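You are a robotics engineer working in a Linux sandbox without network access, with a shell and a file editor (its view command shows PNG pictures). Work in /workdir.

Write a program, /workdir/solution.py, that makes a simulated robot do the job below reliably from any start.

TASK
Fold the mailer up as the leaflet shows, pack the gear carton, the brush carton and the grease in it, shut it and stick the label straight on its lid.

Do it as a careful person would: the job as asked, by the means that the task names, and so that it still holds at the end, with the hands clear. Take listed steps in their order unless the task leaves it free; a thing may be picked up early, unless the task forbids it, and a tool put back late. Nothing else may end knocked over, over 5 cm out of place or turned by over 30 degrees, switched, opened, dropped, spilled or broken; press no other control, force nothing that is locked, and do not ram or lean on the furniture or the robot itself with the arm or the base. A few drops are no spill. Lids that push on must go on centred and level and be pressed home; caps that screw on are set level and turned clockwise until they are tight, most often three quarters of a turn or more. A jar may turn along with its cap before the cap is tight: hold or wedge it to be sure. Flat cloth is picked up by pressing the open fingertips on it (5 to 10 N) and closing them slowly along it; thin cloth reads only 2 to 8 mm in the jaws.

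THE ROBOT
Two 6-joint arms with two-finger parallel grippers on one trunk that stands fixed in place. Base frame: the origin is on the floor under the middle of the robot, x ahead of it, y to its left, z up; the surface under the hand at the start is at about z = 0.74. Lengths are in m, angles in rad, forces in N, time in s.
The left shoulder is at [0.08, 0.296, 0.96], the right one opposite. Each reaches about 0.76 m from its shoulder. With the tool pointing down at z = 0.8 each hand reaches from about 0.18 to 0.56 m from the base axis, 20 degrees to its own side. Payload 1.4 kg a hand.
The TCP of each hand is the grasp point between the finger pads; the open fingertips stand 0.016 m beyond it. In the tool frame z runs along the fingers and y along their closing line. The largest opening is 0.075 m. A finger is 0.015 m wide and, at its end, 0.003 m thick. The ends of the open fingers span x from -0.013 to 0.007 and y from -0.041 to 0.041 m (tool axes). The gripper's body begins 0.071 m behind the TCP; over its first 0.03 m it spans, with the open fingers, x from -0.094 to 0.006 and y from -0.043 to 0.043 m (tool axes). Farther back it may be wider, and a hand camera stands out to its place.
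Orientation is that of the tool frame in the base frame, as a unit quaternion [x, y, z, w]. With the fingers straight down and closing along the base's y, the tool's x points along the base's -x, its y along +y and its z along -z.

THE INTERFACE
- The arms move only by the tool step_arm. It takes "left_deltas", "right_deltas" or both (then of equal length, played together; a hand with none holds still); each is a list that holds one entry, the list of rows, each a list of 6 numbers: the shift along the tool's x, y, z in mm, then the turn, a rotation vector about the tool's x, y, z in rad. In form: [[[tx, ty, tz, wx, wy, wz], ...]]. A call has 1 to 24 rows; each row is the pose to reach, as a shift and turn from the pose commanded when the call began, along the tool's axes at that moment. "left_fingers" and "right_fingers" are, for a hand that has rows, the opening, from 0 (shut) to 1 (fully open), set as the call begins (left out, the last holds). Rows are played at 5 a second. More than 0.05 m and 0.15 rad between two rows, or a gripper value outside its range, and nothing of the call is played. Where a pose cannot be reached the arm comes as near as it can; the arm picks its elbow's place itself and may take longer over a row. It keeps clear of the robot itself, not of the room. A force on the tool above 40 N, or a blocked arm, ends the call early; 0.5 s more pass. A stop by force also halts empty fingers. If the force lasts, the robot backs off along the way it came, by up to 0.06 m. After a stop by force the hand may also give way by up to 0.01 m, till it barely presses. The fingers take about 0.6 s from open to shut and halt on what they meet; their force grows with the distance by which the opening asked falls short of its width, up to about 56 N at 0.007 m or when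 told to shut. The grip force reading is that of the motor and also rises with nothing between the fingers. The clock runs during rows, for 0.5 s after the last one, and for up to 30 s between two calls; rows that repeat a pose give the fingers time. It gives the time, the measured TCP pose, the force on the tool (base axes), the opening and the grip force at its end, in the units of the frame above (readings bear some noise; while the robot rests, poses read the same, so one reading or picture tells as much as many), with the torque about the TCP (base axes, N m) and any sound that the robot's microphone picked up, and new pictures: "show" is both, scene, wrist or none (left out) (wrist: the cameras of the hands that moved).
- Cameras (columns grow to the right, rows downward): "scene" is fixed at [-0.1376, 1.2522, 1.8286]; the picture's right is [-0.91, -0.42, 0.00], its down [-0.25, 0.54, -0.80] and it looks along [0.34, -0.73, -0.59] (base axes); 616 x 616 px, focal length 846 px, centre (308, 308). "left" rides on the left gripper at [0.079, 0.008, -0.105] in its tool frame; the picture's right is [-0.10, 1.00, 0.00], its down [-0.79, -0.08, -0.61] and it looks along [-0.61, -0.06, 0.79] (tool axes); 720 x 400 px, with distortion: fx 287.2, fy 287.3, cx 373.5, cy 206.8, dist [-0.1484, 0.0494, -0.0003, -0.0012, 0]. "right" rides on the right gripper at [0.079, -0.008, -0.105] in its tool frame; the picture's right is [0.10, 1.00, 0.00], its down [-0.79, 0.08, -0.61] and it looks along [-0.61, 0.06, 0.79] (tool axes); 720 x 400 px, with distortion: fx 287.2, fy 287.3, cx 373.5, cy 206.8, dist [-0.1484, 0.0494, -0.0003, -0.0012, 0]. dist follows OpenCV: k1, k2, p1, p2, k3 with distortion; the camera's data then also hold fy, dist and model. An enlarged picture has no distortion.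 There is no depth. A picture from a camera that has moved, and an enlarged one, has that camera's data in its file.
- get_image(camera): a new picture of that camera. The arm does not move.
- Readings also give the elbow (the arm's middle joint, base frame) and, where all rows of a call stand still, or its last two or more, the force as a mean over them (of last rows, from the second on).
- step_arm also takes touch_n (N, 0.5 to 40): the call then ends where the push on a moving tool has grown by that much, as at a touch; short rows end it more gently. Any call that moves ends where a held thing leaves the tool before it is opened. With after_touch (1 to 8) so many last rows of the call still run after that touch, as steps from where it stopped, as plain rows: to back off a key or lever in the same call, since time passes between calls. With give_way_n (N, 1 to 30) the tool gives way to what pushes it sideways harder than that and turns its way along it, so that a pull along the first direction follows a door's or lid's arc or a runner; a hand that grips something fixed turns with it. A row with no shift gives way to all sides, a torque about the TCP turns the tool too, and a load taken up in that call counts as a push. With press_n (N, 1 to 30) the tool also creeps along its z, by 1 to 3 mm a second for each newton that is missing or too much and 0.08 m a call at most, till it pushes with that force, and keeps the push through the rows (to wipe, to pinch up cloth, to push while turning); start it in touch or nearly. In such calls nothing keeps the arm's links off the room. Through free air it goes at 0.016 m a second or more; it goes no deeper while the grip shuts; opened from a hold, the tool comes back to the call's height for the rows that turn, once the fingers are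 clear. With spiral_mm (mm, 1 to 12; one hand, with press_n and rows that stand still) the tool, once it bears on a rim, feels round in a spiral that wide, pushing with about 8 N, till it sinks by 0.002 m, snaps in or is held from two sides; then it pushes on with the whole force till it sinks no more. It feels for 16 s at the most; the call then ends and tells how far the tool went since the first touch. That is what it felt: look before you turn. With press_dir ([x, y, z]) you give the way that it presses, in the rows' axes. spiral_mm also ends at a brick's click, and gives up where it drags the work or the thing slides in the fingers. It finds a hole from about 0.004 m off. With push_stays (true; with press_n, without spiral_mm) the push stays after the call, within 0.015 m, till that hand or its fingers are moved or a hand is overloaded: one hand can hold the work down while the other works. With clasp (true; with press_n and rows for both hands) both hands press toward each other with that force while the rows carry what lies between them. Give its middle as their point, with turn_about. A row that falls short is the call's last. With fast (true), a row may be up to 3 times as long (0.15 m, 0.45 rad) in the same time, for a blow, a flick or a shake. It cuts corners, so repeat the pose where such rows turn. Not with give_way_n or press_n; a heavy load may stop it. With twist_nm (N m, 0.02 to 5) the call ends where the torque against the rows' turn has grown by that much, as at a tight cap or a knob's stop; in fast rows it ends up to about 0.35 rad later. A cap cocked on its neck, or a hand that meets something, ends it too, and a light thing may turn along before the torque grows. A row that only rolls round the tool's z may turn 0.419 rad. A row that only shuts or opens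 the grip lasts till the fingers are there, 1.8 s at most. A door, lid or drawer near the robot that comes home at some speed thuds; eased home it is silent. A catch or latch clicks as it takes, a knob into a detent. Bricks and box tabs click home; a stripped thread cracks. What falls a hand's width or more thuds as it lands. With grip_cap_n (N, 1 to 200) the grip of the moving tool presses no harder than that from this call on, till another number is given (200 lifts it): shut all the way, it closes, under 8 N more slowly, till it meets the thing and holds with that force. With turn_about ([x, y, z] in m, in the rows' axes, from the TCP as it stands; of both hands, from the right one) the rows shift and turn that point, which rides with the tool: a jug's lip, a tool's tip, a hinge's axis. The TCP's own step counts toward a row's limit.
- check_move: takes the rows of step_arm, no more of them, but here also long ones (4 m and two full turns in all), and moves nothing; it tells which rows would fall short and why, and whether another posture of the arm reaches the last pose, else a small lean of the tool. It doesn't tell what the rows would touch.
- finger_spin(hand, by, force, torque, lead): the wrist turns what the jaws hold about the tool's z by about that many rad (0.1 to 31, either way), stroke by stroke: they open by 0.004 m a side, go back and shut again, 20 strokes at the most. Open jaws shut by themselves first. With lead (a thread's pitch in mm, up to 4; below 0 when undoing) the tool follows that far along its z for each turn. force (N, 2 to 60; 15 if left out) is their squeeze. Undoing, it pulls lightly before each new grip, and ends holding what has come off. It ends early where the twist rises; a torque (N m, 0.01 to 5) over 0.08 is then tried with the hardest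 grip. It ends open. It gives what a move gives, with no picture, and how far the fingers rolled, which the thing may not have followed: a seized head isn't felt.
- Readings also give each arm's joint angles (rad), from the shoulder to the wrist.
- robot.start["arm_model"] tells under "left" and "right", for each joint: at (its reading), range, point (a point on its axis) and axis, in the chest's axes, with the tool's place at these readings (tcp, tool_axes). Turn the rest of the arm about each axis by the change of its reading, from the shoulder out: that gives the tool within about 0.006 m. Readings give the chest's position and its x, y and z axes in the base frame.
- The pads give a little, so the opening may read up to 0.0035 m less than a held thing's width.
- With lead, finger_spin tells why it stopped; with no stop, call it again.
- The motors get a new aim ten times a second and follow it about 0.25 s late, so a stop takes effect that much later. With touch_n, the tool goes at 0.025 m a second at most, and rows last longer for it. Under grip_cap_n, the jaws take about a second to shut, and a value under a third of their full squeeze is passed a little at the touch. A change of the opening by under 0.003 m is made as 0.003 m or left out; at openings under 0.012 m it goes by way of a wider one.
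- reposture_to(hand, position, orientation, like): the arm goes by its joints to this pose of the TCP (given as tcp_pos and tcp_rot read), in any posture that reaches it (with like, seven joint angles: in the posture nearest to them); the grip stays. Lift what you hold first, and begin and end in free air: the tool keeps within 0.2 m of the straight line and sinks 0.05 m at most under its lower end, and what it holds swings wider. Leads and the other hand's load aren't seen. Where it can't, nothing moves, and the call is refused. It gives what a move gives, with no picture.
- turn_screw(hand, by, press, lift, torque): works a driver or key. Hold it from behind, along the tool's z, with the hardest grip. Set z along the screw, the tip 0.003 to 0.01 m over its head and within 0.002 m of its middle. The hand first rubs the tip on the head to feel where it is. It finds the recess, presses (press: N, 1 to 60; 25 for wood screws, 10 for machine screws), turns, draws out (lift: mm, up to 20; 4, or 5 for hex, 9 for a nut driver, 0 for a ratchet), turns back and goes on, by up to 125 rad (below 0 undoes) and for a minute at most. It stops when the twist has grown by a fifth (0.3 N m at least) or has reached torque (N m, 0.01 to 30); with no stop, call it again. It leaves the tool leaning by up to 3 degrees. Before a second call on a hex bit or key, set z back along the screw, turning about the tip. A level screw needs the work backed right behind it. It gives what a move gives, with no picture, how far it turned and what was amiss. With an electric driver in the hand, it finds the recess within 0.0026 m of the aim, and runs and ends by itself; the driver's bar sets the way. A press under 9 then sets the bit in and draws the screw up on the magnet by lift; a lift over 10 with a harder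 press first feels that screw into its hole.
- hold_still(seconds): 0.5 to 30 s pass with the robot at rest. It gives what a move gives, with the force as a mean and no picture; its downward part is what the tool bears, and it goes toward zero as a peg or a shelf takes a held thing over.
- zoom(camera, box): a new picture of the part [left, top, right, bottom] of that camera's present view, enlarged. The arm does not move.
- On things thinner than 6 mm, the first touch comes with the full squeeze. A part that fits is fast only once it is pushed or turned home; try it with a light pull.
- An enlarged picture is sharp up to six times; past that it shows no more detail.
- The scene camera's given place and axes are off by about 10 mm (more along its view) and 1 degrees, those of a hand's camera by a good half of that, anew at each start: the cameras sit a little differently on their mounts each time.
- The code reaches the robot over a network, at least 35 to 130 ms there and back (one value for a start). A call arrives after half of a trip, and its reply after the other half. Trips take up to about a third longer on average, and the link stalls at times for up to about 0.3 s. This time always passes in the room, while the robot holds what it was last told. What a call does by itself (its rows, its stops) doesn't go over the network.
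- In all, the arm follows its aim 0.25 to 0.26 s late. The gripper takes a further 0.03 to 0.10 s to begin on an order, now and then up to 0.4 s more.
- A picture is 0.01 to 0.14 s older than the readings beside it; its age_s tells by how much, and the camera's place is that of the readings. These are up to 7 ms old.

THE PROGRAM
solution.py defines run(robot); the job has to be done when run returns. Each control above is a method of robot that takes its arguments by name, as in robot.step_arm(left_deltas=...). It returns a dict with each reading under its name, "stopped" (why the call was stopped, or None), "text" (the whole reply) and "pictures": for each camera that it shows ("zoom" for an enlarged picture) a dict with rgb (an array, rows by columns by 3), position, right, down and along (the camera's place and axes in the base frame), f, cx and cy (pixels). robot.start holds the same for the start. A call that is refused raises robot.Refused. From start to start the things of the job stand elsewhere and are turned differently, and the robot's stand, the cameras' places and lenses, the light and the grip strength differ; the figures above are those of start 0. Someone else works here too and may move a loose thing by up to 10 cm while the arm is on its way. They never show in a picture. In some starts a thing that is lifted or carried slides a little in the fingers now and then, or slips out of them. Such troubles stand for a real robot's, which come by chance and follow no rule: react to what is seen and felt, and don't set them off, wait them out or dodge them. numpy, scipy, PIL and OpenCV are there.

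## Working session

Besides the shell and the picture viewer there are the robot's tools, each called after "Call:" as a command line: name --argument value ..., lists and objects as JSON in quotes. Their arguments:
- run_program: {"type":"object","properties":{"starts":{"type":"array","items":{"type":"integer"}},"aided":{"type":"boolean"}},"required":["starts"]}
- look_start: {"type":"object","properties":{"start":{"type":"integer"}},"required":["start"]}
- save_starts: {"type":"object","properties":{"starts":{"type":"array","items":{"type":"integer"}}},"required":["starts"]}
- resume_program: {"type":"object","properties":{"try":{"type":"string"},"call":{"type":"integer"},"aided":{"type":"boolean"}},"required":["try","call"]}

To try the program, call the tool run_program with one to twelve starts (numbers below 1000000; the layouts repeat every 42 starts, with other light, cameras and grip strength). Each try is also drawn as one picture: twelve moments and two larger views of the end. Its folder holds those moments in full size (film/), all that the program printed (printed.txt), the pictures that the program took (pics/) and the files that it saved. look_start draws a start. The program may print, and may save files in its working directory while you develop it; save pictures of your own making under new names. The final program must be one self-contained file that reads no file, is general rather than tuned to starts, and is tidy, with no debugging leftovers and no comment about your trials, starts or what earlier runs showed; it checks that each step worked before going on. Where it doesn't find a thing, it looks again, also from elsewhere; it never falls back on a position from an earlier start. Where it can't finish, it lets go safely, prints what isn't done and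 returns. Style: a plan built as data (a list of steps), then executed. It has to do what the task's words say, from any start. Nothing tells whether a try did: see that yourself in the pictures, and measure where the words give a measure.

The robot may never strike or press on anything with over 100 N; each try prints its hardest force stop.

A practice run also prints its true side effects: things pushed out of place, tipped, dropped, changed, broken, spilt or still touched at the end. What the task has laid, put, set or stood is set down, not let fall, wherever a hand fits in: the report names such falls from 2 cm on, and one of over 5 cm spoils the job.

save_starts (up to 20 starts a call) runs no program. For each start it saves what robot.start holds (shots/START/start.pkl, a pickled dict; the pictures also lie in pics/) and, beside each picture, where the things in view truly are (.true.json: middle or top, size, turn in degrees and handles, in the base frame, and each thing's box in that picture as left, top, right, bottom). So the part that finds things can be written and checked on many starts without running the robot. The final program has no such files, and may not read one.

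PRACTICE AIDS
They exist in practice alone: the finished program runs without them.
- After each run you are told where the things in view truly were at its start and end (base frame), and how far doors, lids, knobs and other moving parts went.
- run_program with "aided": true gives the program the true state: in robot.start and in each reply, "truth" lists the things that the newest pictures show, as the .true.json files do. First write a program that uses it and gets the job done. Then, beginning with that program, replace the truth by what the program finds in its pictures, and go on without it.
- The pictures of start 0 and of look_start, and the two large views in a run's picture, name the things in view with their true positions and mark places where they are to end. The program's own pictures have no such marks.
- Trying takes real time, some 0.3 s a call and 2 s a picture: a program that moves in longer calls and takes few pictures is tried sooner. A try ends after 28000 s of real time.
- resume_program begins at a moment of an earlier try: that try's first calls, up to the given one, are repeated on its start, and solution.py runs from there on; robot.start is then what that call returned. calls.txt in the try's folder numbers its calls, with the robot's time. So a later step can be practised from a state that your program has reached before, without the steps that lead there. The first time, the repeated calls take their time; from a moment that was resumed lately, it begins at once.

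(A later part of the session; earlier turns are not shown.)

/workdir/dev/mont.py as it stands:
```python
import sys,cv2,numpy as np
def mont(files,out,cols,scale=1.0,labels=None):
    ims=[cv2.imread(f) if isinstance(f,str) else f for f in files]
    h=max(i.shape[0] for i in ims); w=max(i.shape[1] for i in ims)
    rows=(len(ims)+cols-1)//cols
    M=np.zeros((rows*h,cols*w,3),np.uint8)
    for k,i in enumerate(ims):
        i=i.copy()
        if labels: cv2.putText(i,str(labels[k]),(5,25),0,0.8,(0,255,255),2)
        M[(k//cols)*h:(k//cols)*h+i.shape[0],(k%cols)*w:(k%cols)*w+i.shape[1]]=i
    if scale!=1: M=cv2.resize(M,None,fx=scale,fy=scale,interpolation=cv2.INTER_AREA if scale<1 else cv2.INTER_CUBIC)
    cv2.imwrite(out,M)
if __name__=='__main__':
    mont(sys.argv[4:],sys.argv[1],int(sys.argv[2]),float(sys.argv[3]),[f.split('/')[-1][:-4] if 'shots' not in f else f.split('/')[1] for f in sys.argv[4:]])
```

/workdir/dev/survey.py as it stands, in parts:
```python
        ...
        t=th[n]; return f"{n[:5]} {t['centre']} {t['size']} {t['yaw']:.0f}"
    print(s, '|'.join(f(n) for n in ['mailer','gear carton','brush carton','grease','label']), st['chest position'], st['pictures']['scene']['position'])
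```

View /workdir/v/m1.png

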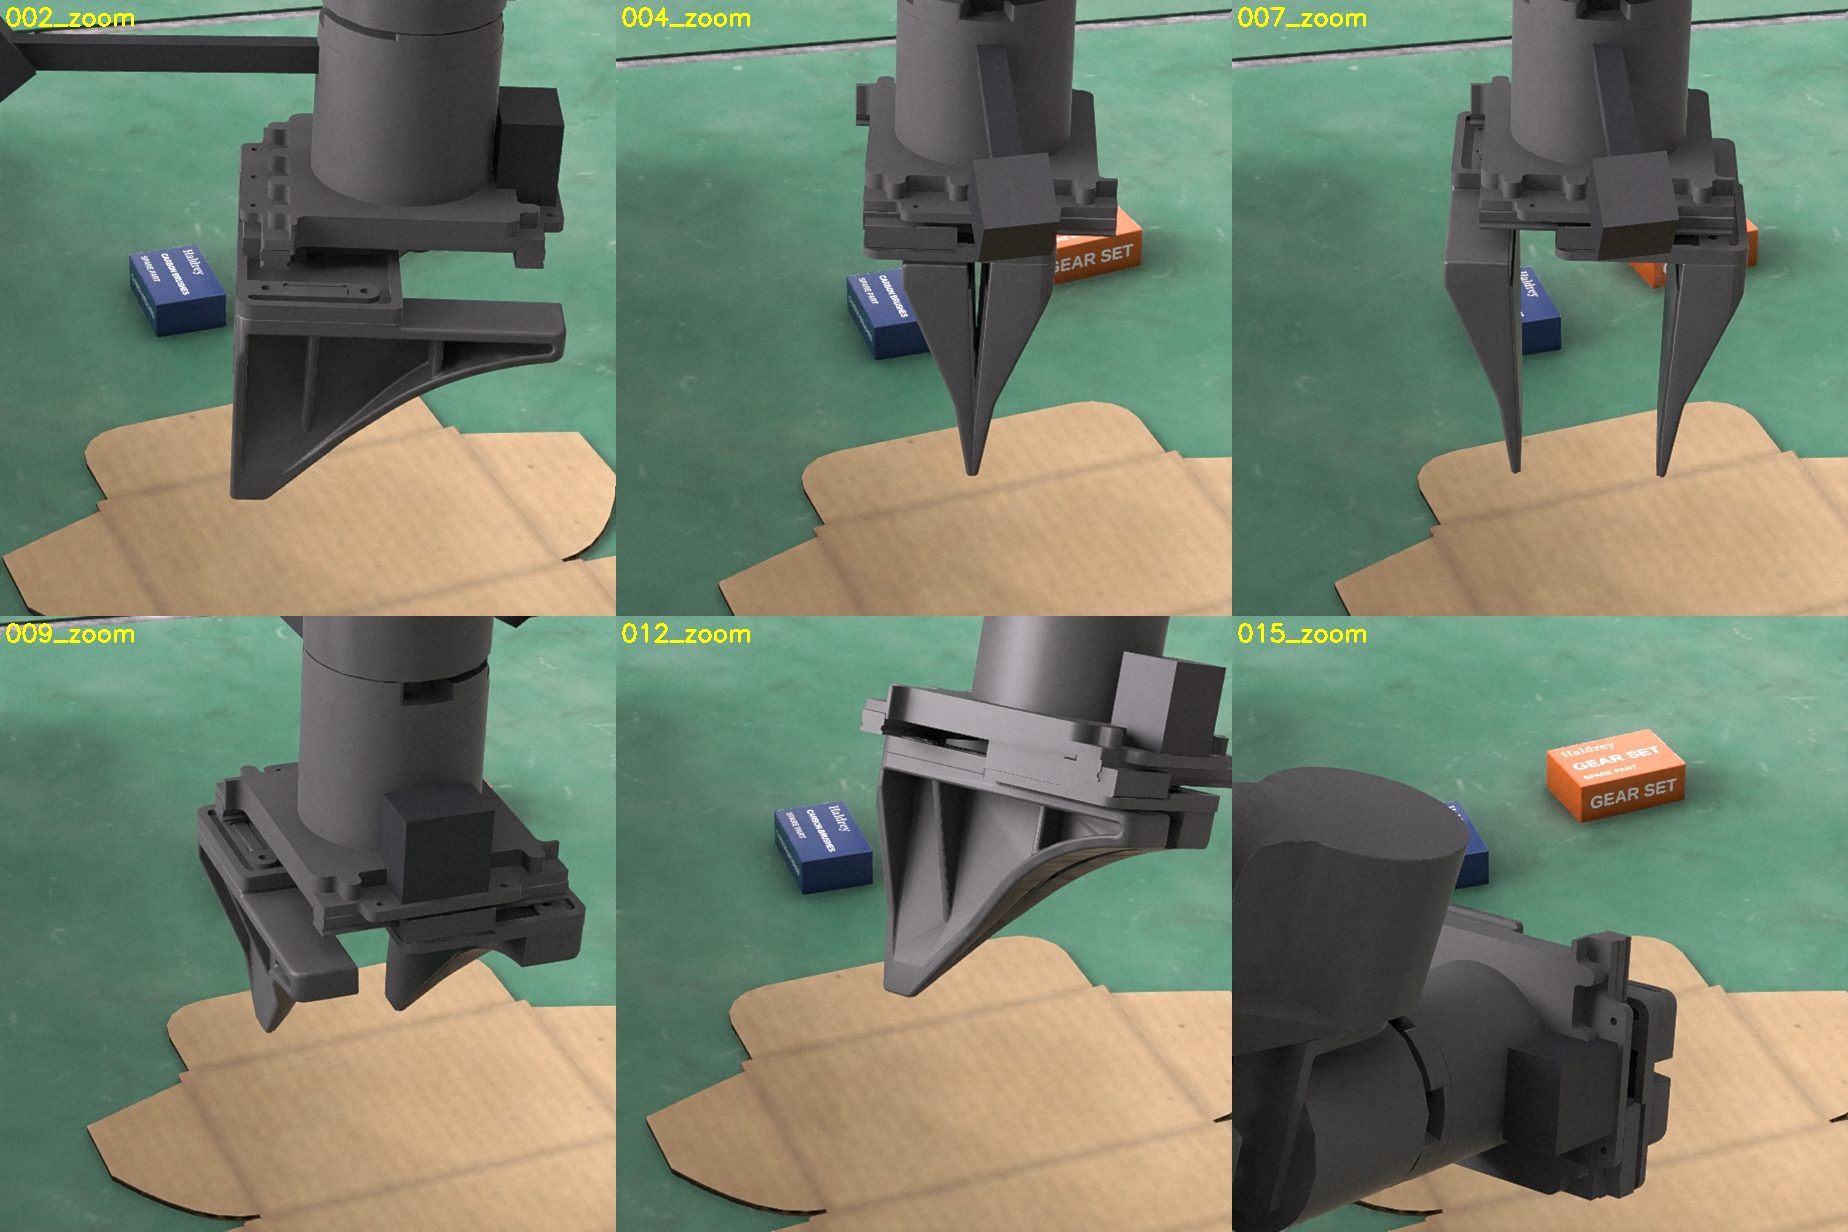

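View /workdir/v/m2.png

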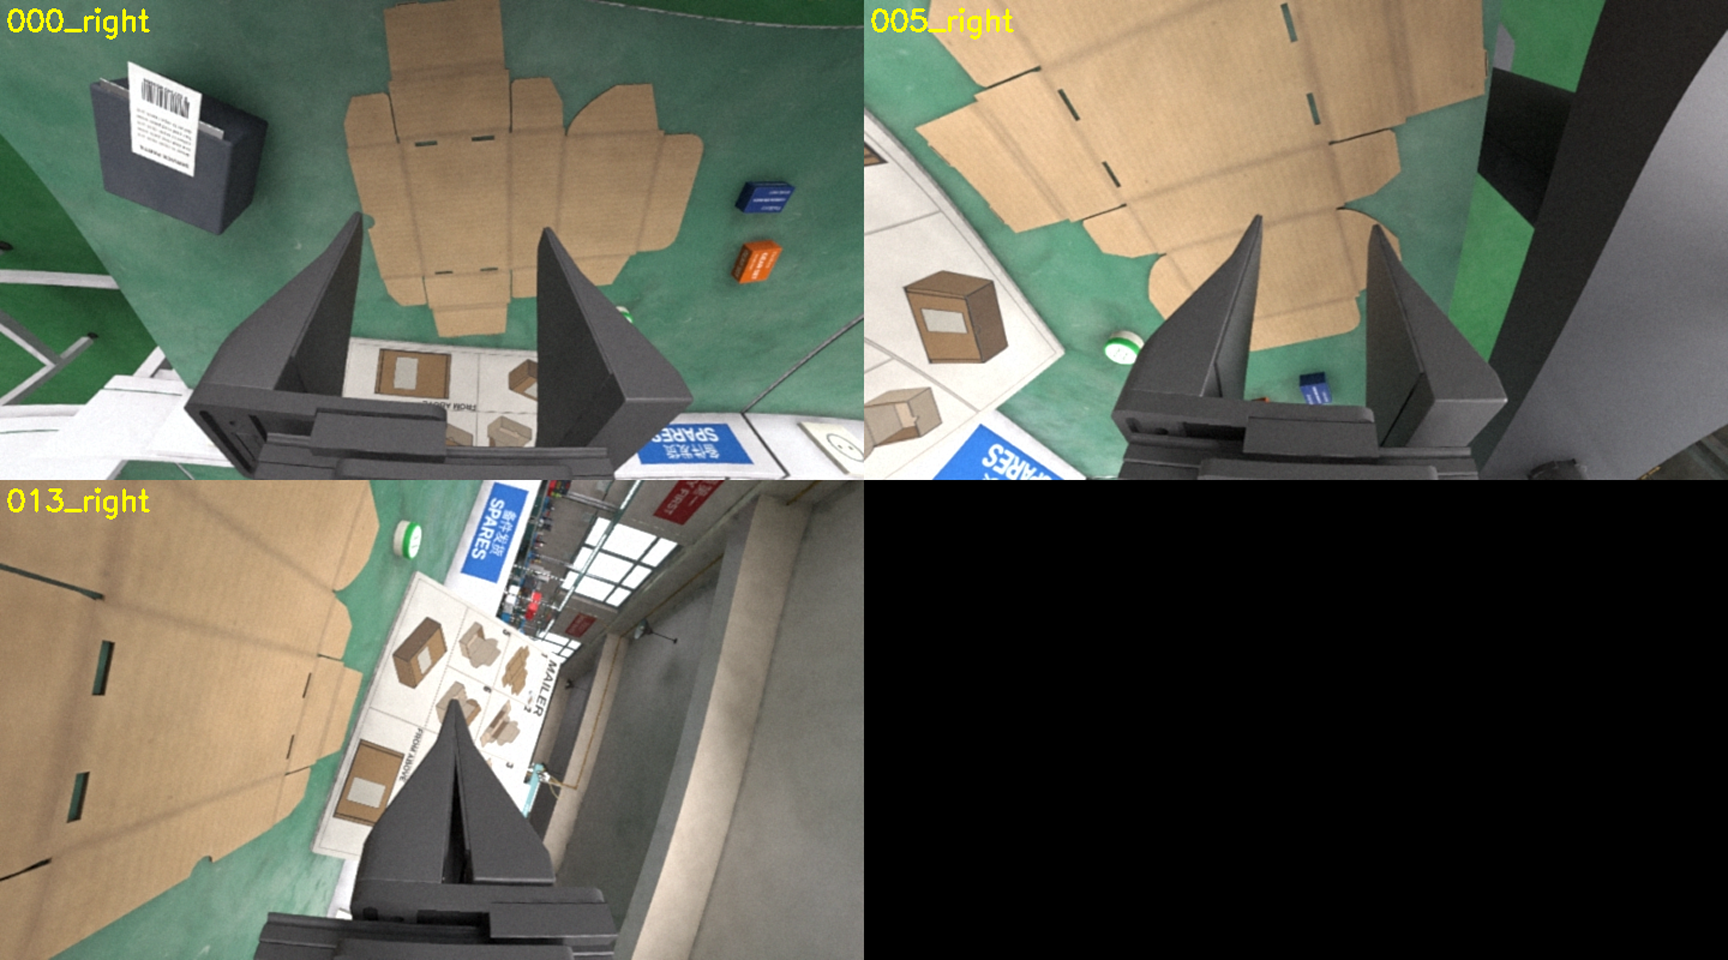

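```bash
cd /workdir; cat > dev/rect.py <<'E'
import cv2,json,numpy as np
from scipy.optimize import least_squares
from scipy.spatial.transform import Rotation as Rot
def load(f):
    c=json.load(open(f+'.json')); c['rgb']=cv2.imread(f+'.png'); return c
cs=[load(f'runs/004_start14/pics/00{k}_zoom') for k in (3,4,5)]
a=np.radians(-103); R=np.array([[np.cos(a),-np.sin(a),0],[np.sin(a),np.cos(a),0],[0,0,1]]); c0=np.array([0.253,0.006,0.7428])
def proj(c,P):
    d=P@R.T/1e3+c0-c['position']; z=d@c['along']
    return np.stack([c['f']*(d@c['right'])/z+c['cx'],c['f']*(d@c['down'])/z+c['cy']],-1)
S=3.6
xs=np.arange(-150,235,1/S); ys=np.arange(290,-130,-1/S)
X,Y=np.meshgrid(xs,ys); P=np.stack([X,Y,0*X],-1)
M=np.zeros(X.shape+(3,),np.uint8)
for c in cs:
    uv=proj(c,P).astype(np.float32)-0.5
    im=cv2.remap(c['rgb'],uv[...,0],uv[...,1],cv2.INTER_CUBIC)
    ok=(uv>1).all(-1)&(uv<614).all(-1); M[ok]=im[ok]
cv2.imwrite('v/rect_raw.png',M)
for x in range(-140,235,20):
    u=int((x+150)*S); cv2.line(M,(u,0),(u,8),(0,255,255),1); cv2.putText(M,str(x),(u-12,22),0,0.4,(0,255,255))
for y in range(-120,290,20):
    v=int((290-y)*S); cv2.line(M,(0,v),(8,v),(0,255,255),1); cv2.putText(M,str(y),(10,v+4),0,0.4,(0,255,255))
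cv2.imwrite('v/m1.png',M)
E
python3 dev/rect.py
```

```text
(no output)
```

View /workdir/v/m1.png

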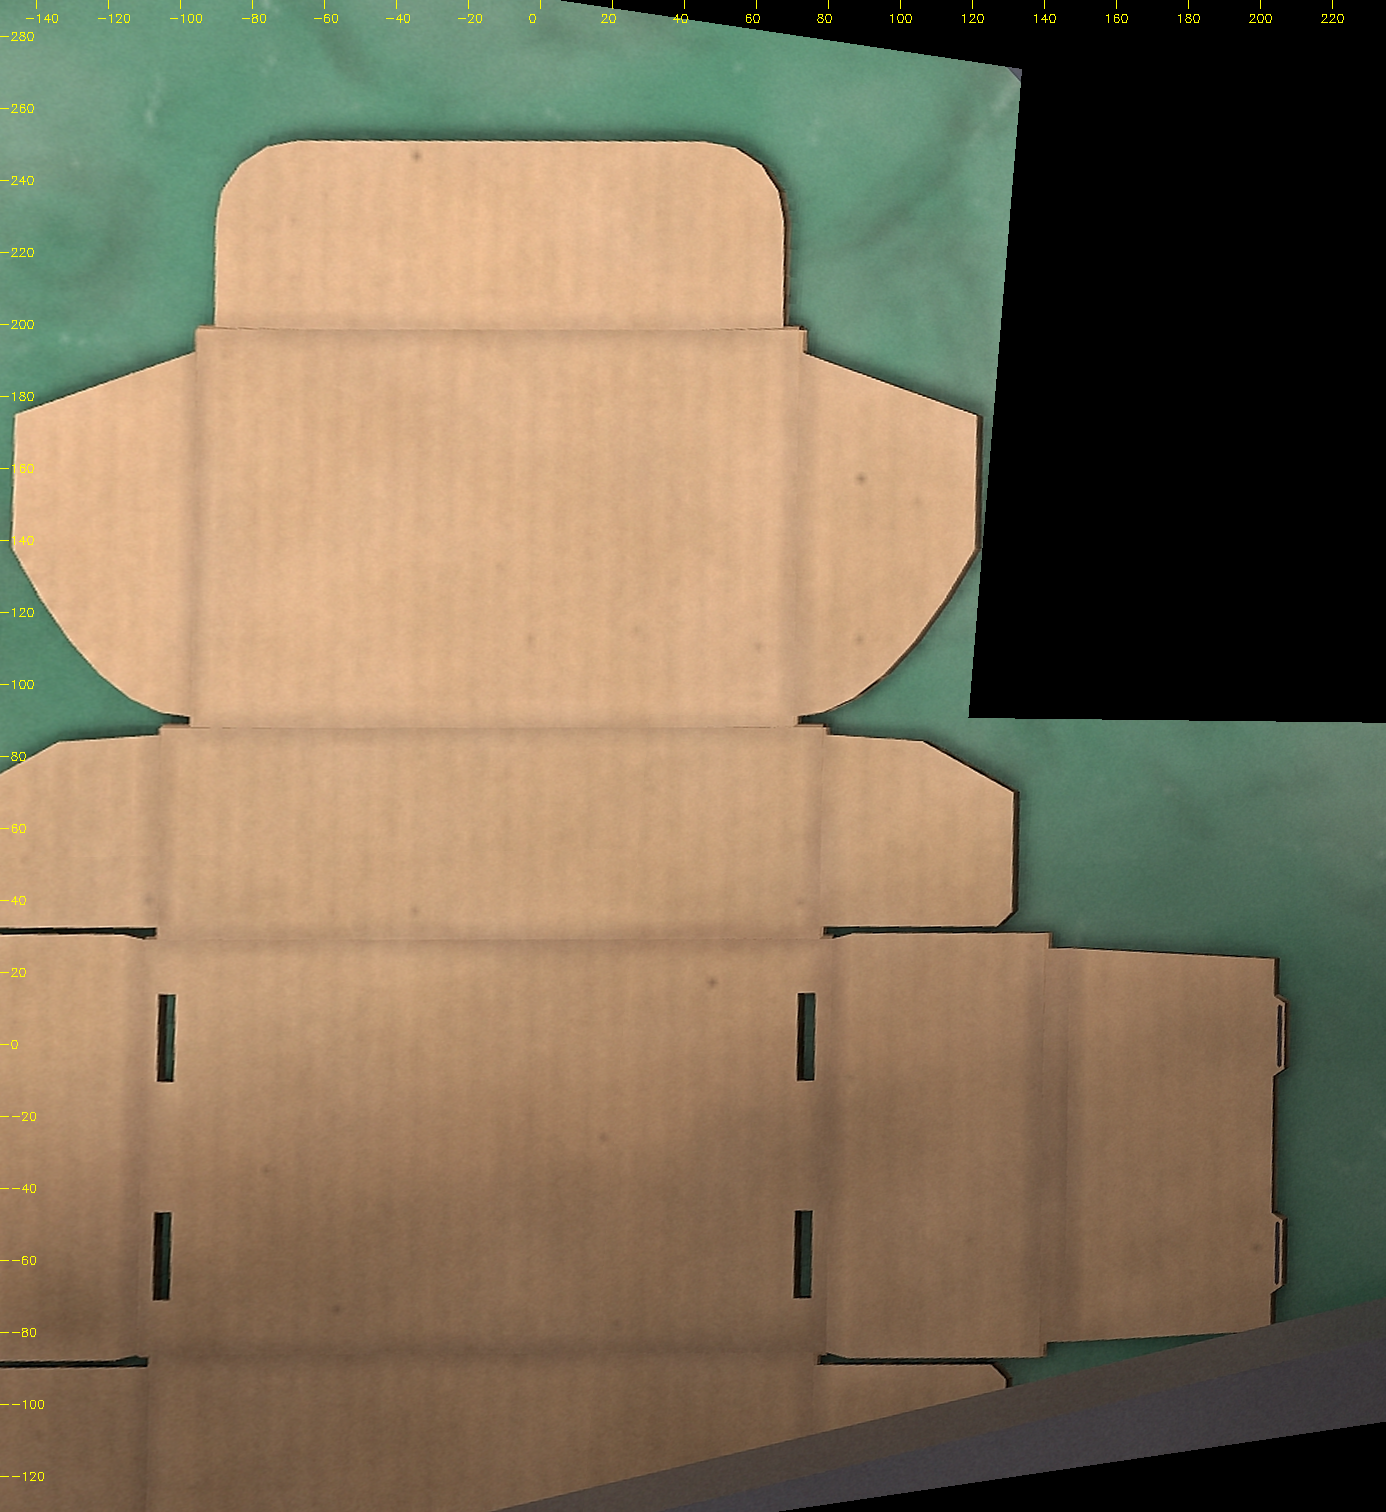

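```bash
cd /workdir; cat > dev/outl.py <<'E'
import numpy as np,cv2
src=np.float32([[197,326],[804,328],[160,727],[825,726],[156,938],[823,937],[148,1358],[819,1356]])
dst=np.float32([[-82.2,224.2],[82.2,224.2],[-90,114.5],[90,114.5],[-90,56.5],[90,56.5],[-90,-56.5],[90,-56.5]])
H,_=cv2.findHomography(src,dst)
f=lambda p:cv2.perspectiveTransform(np.float32([p]),H)[0]
np.set_printoptions(precision=1,suppress=True,linewidth=200)
print(f(src)-dst)
for n,p in dict(tuck=[[215,326],[217,222],[222,190],[241,163],[267,146],[300,141],[700,142],[735,147],[761,164],[779,191],[784,222],[783,326]],
 wingR=[[804,352],[977,415],[975,549],[947,598],[918,640],[887,674],[855,698],[823,712],[798,716]],wingL=[[196,352],[15,415],[12,548],[41,600],[72,642],[101,676],[131,699],[163,713],[189,717]],
 ear=[[826,735],[922,741],[1014,792],[1012,910],[997,926],[824,927],[160,735],[58,742],[156,927]],
 outer=[[833,938],[853,933],[1049,933],[1049,948],[1275,958],[1274,997],[1285,1002],[1284,1068],[1273,1076],[1272,1213],[1283,1219],[1282,1286],[1271,1293],[1270,1330],[1044,1342],[1044,1356],[845,1357],[819,1364],[990,1364],[1006,1379]],
 slots=[[159,995],[175,995],[174,1081],[158,1081],[799,993],[815,993],[814,1080],[797,1080],[795,1211],[812,1211],[811,1298],[794,1298]]).items(): print(n,' '.join(str(x) for x in f(p)))
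im=cv2.imread('shots/4/pics/000_right.png')
E
python3 dev/outl.py; python3 dev/mont.py v/m2.png 2 1.2 shots/{3,13,15,19}/pics/000_right.png
```

```text
[[-0.1  0. ]
 [ 0.4 -0.1]
 [-0.1 -0.3]
 [-0.3 -0. ]
 [ 0.   0.3]
 [-0.2  0.3]
 [ 0.2 -0.1]
 [ 0.1 -0.2]]
tuck [-77.4 224.3] [-77.5 253. ] [-76.3 261.8] [-71.3 269.3] [-64.3 274.1] [-55.4 275.5] [ 53.6 275.6] [ 63.2 274.2] [ 70.3 269.5] [ 75.3 262. ] [ 76.8 253.4] [ 76.9 224.6]
wingR [ 82.7 217.4] [130.1 200.1] [129.9 163.1] [122.4 149.6] [114.7 138.1] [106.3 128.7] [ 97.7 122.2] [ 89.1 118.3] [ 82.3 117.2]
wingL [-82.4 217.1] [-131.   199.6] [-131.   163.1] [-122.9  148.9] [-114.3  137.4] [-106.3  128.2] [-98.1 121.9] [-89.4 118.1] [-82.3 117. ]
ear [ 90. 112.] [116.1 110.4] [141.2  96.4] [141.   64.1] [136.9  59.8] [90.1 59.6] [-90. 112.] [-117.5  110.1] [-90.1  59.8]
outer [92.5 56.6] [97.9 57.9] [151.1  57.9] [151.1  53.8] [212.5  50.9] [212.3  40.3] [215.3  38.9] [215.1  21. ] [212.2  18.8] [212.1 -18.4] [215.1 -20.1] [215.  -38.2] [212.  -40.1] [211.8 -50.1] [150.7 -53.2] [150.7 -56.9] [ 97.1 -57. ] [ 90.1 -58.9] [136.2 -59. ] [140.6 -63.1]
slots [-88.9  41.3] [-84.6  41.3] [-84.4  18.1] [-88.7  18.1] [83.5 41.6] [87.8 41.6] [87.8 18. ] [83.3 18. ] [ 83.2 -17.5] [ 87.7 -17.5] [ 87.8 -41.1] [ 83.2 -41. ]
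```

View /workdir/v/m2.png

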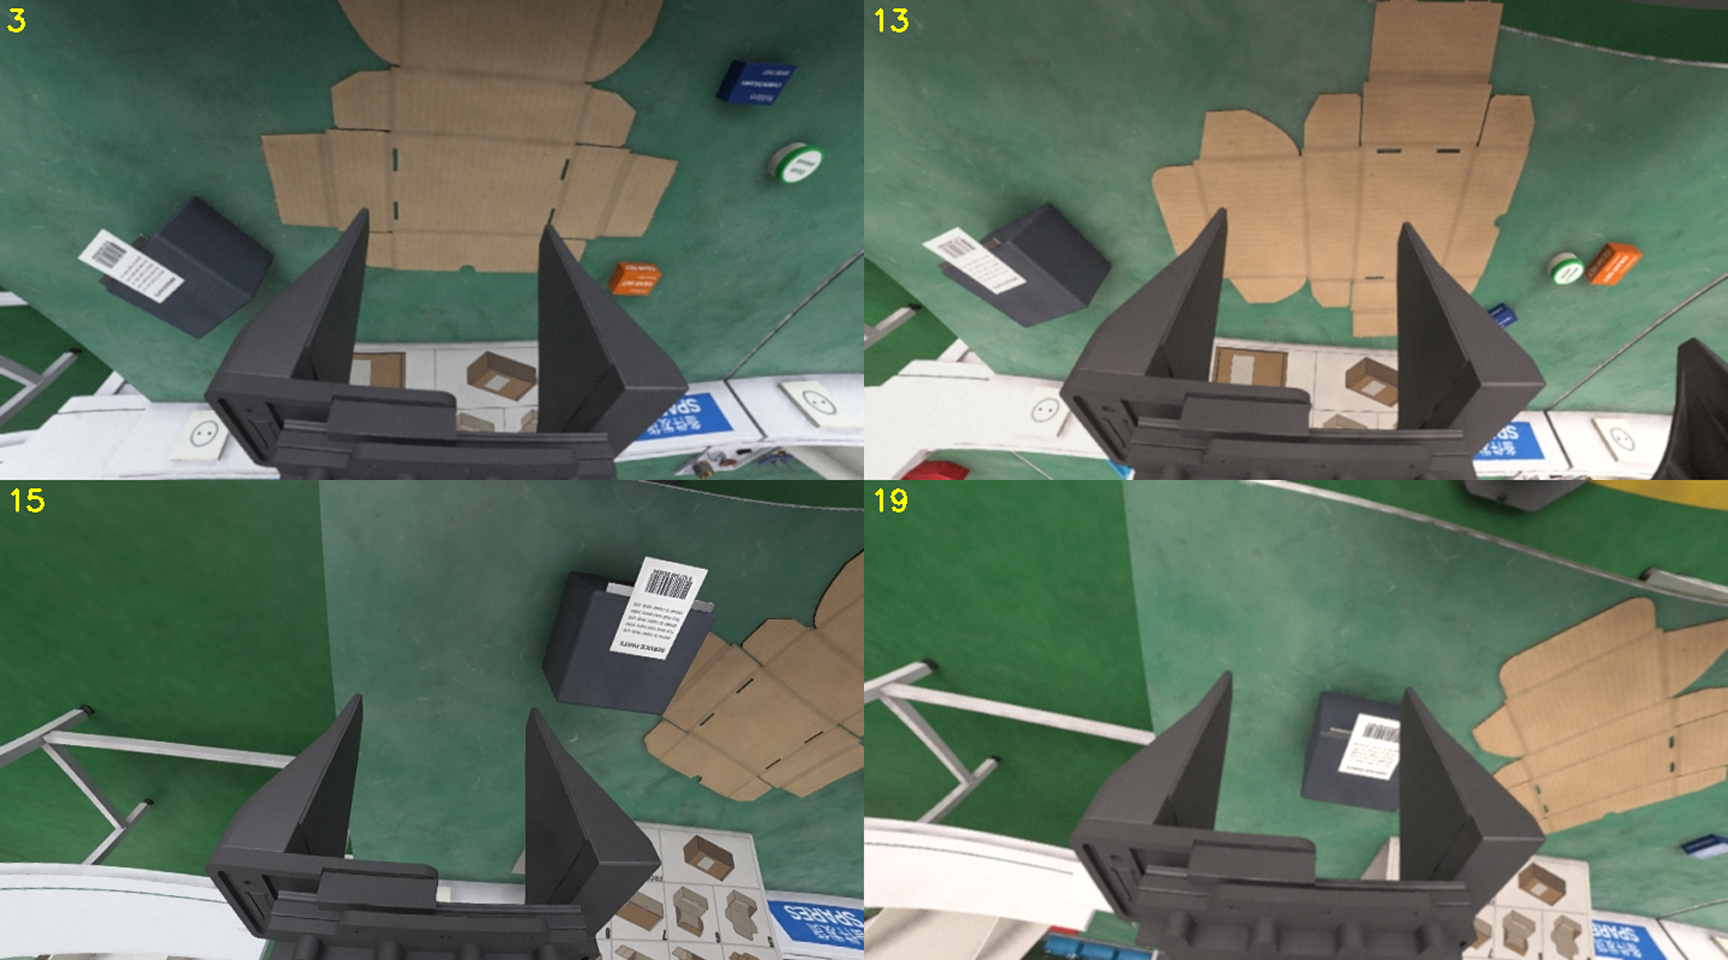

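```bash
cd /workdir; cat > dev/k0.py <<'E'
import pickle,numpy as np
from scipy.spatial.transform import Rotation as Rot
np.set_printoptions(precision=4,suppress=True,linewidth=200)
def rv(v): return Rot.from_rotvec(v).as_matrix()
def fk(m,q):
    T=np.eye(4)
    for a,p,q0,qi in zip(m['axis'],m['point'],m['at'],q):
        a=np.array(a)
        if not a.any(): continue
        R=rv(a/np.linalg.norm(a)*(qi-q0)); A=np.eye(4);A[:3,:3]=R;A[:3,3]=p-R@p; T=T@A
    E=np.eye(4);E[:3,:3]=np.array(m['tool_axes']).T;E[:3,3]=m['tcp']
    return T@E
log=pickle.load(open('runs/007_start7/log.pkl','rb'))
st=pickle.load(open('shots/7/start.pkl','rb'))
for cmd,r in log:
    h='right'
    T=fk(st['arm_model'][h],r[h+'_joint angles']); T[2,3]+=0.96
    R=Rot.from_quat(r[h+'_tcp_rot']).as_matrix()
    print('fk-read',(T[:3,3]-r[h+'_tcp_pos'])*1e3,Rot.from_matrix(T[:3,:3]@R.T).as_rotvec()*57.3,'read-cmd',(r[h+'_tcp_pos']-cmd[h][:3,3])*1e3,Rot.from_matrix(R@cmd[h][:3,:3].T).as_rotvec()*57.3,r[h+'_force'])
# canonical zero-pose model
for s in (0,7,13):
  st=pickle.load(open(f'shots/{s}/start.pkl','rb'))
  for h in('left','right'):
    m=st['arm_model'][h]; q=[0,0,0,np.pi/2,0,np.pi/2,0]
    T=np.eye(4); out=[]
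    for a,p,q0,qi in zip(m['axis'],m['point'],m['at'],q):
        a=np.array(a)
        if not a.any(): continue
        out.append(np.r_[T[:3,:3]@p+T[:3,3],T[:3,:3]@a])
        R=rv(a/np.linalg.norm(a)*(qi-q0)); A=np.eye(4);A[:3,:3]=R;A[:3,3]=p-R@p; T=T@A
    if s==0: print(np.array(out))
    print(fk(m,q)[:3].ravel())
for s in range(8):
  st=pickle.load(open(f'shots/{s}/start.pkl','rb'))
  for h in('left','right'):
    c=st['pictures'][h]; R=Rot.from_quat(st[h+'_tcp_rot']).as_matrix()
    print(s,h,R.T@(c['position']-st[h+'_tcp_pos']),R.T@c['along'],R.T@c['right'],c['f'],c['cx'],c['cy'],c['dist'],np.array(st[h+'_tcp_pos']))
E
python3 dev/k0.py
```

```text
fk-read [ 0.0204 -0.0127  0.0771] [ 0.0175 -0.041  -0.0409] read-cmd [-0.5 -1.1  0.3] [-0.0842  0.3526  0.0158] [-1.6, -0.8, -0.7]
fk-read [-0.2244 -0.2714 -0.189 ] [-0.0179  0.003   0.0424] read-cmd [-0.1  0.7 -1.5] [-0.0737  0.0878 -0.2274] [1.1, 0.4, 0.2]
fk-read [ 0.1318 -0.3566  0.3045] [-0.0569  0.0449  0.0059] read-cmd [-0.2 -0.2 -1.4] [-0.1474  0.1757  0.0956] [-0.8, 0.1, -0.2]
fk-read [ 0.5332 -0.2847  0.0996] [-0.0287 -0.1034 -0.0384] read-cmd [ 0.5 -0.2 -1. ] [-0.0141  0.1615  0.2274] [0.5, 0.6, -0.5]
fk-read [-0.0676 -0.2888 -0.208 ] [-0.0447  0.0092 -0.0759] read-cmd [ 0.6 -0.3 -0.3] [ 20.9714 -20.6914 -36.0043] [-1.5, -1.2, -0.2]
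fk-read [0.2675 0.0224 0.0311] [ 0.0151 -0.0067  0.0378] read-cmd [0.8 0.8 1.5] [ 20.5267 -20.6797 -35.3099] [-0.8, -0.2, 5.7]
[[ 0.06    0.3    -0.0409  0.      0.     -1.    ]
 [ 0.08    0.3     0.     -0.      1.      0.    ]
 [ 0.08    0.2999  0.264  -0.      1.     -0.    ]
 [ 0.325   0.3     0.324  -0.      1.     -0.    ]
 [ 0.399   0.3     0.3635 -0.     -0.      1.    ]
 [ 0.4343  0.3     0.3239 -1.      0.      0.    ]]
[-0.      0.      1.      0.5652  0.0001  1.     -0.      0.3    -1.      0.0001 -0.      0.2799]
[[ 0.06   -0.3    -0.0409  0.      0.      1.    ]
 [ 0.08   -0.3     0.     -0.0001  1.      0.    ]
 [ 0.08   -0.3     0.264  -0.0001  1.     -0.    ]
 [ 0.325  -0.3     0.324  -0.0001  1.     -0.    ]
 [ 0.399  -0.3     0.3635  0.      0.     -1.    ]
 [ 0.4343 -0.3     0.324   1.      0.0002  0.0001]]
[ 0.0001 -0.0002  1.      0.5654  0.      1.      0.0002 -0.3    -1.      0.      0.0001  0.28  ]
[ 0.0001  0.      1.      0.5652  0.      1.     -0.      0.3    -1.      0.      0.0001  0.2801]
[ 0.0002  0.      1.      0.5653 -0.0001  1.     -0.     -0.3001 -1.     -0.0001  0.0002  0.28  ]
[ 0.0001 -0.0001  1.      0.5654 -0.0001  1.      0.0001  0.3    -1.     -0.0001  0.0001  0.28  ]
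[-0.0001  0.      1.      0.5654 -0.0001  1.     -0.     -0.3    -1.     -0.0001 -0.0001  0.28  ]
0 left [ 0.0788  0.0082 -0.1045] [-0.6098 -0.0607  0.7901] [-0.0992  0.995  -0.0001] 287.2 373.5 206.8 [-0.1484  0.0494 -0.0003 -0.0012  0.    ] [0.3089 0.2456 0.9554]
0 right [ 0.0789 -0.007  -0.1051] [-0.6084  0.0584  0.7916] [ 0.0953  0.9955 -0.0002] 287.2 373.5 206.8 [-0.1484  0.0494 -0.0003 -0.0012  0.    ] [ 0.3255 -0.0769  0.9553]
1 left [ 0.0789  0.008  -0.1039] [-0.6097 -0.06    0.7904] [-0.0984  0.9951 -0.0005] 287.2 373.5 206.8 [-0.1484  0.0494 -0.0003 -0.0012  0.    ] [0.358  0.1656 0.9556]
1 right [ 0.0788 -0.0072 -0.1044] [-0.6091  0.0582  0.791 ] [ 0.0952  0.9955 -0.    ] 287.2 373.5 206.8 [-0.1484  0.0494 -0.0003 -0.0012  0.    ] [ 0.312  -0.1135  0.9943]
2 left [ 0.0787  0.0074 -0.1048] [-0.6087 -0.0593  0.7912] [-0.0953  0.9955  0.0013] 287.2 373.5 206.8 [-0.1484  0.0494 -0.0003 -0.0012  0.    ] [0.27   0.045  0.9558]
2 right [ 0.0786 -0.0076 -0.1045] [-0.6087  0.0598  0.7911] [0.0998 0.995  0.0018] 287.2 373.5 206.8 [-0.1484  0.0494 -0.0003 -0.0012  0.    ] [ 0.3309 -0.2153  0.9556]
3 left [ 0.0799  0.0079 -0.1043] [-0.6092 -0.0587  0.7909] [-0.0963  0.9953 -0.0005] 287.2 373.5 206.8 [-0.1484  0.0494 -0.0003 -0.0012  0.    ] [0.2482 0.4735 1.0146]
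3 right [ 0.0799 -0.0079 -0.1048] [-0.6084  0.0601  0.7913] [ 0.097   0.9953 -0.0011] 287.2 373.5 206.8 [-0.1484  0.0494 -0.0003 -0.0012  0.    ] [ 0.3206 -0.0879  0.9553]
4 left [ 0.0799  0.0075 -0.1042] [-0.61   -0.0588  0.7902] [-0.0963  0.9954 -0.0002] 287.2 373.5 206.8 [-0.1484  0.0494 -0.0003 -0.0012  0.    ] [0.2802 0.5725 0.9561]
4 right [ 0.0796 -0.0079 -0.1049] [-0.6099  0.0591  0.7902] [0.0977 0.9953 0.001 ] 287.2 373.5 206.8 [-0.1484  0.0494 -0.0003 -0.0012  0.    ] [ 0.2647 -0.0639  1.0034]
5 left [ 0.0787  0.0082 -0.1041] [-0.6087 -0.0604  0.7909] [-0.0971  0.9952  0.0013] 287.2 373.5 206.8 [-0.1484  0.0494 -0.0003 -0.0012  0.    ] [0.3166 0.235  1.0043]
5 right [ 0.0792 -0.0072 -0.1045] [-0.6107  0.0602  0.7897] [ 0.0975  0.9952 -0.0005] 287.2 373.5 206.8 [-0.1484  0.0494 -0.0003 -0.0012  0.    ] [ 0.2628 -0.0709  1.0112]
6 left [ 0.0789  0.0077 -0.1044] [-0.6098 -0.0602  0.7903] [-0.0975  0.9952  0.0005] 287.2 373.5 206.8 [-0.1484  0.0494 -0.0003 -0.0012  0.    ] [0.3331 0.2107 0.9876]
6 right [ 0.0787 -0.008  -0.105 ] [-0.6088  0.0592  0.7911] [0.098  0.9952 0.0009] 287.2 373.5 206.8 [-0.1484  0.0494 -0.0003 -0.0012  0.    ] [ 0.2673 -0.0554  0.955 ]
7 left [ 0.0796  0.0075 -0.1044] [-0.6102 -0.0598  0.79  ] [-0.0972  0.9953  0.0001] 287.2 373.5 206.8 [-0.1484  0.0494 -0.0003 -0.0012  0.    ] [0.273  0.4503 0.9537]
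7 right [ 0.0797 -0.0082 -0.1047] [-0.6098  0.0605  0.7902] [ 0.0972  0.9952 -0.0011] 287.2 373.5 206.8 [-0.1484  0.0494 -0.0003 -0.0012  0.    ] [ 0.2959 -0.1548  0.989 ]
```

```bash
cd /workdir; python3 - <<'E'
import pickle
log=pickle.load(open('runs/007_start7/log.pkl','rb'))
for c,r in log[4:]:
    print(r['stopped']); print('\n'.join(l for l in r['text'].split('\n') if not l.startswith(('left','chest')))); print()
E
```

```text
None
t: 12.9
right_tcp_pos: [0.3306, -0.1003, 0.8997]
right_tcp_rot: [0.416, 0.887, -0.201, -0.018]
right_force: [-1.5, -1.2, -0.2]
right_torque: [0.0, -0.01, -0.02]
right_gripper_width: 0.0
right_gripper_force: 40.8
right_joint angles: [0.592, 0.646, 0.0, 1.339, 1.527, 1.744, 1.503]
right_elbow: [0.2079, -0.1999, 1.1709]
right hand out of reach, approached as far as the arm can: row 6 (row 6: joint 4 at its end (1 is at the shoulder); short by 0.001 m and 0.14 rad)
right joints allow a turn about the tool's z of: [0.524, -0.175]

None
t: 16.3
right_tcp_pos: [0.3308, -0.0992, 0.9015]
right_tcp_rot: [0.276, 0.728, 0.548, 0.305]
right_force: [-0.8, -0.2, 5.7]
right_torque: [-0.08, 0.08, 0.06]
right_gripper_width: 0.0
right_gripper_force: 41.6
right_joint angles: [0.347, 0.307, 0.0, 3.014, -1.522, 1.225, 1.347]
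right_elbow: [0.1541, -0.266, 1.212]
right joints allow a turn about the tool's z of: [0.0, -2.618]
```

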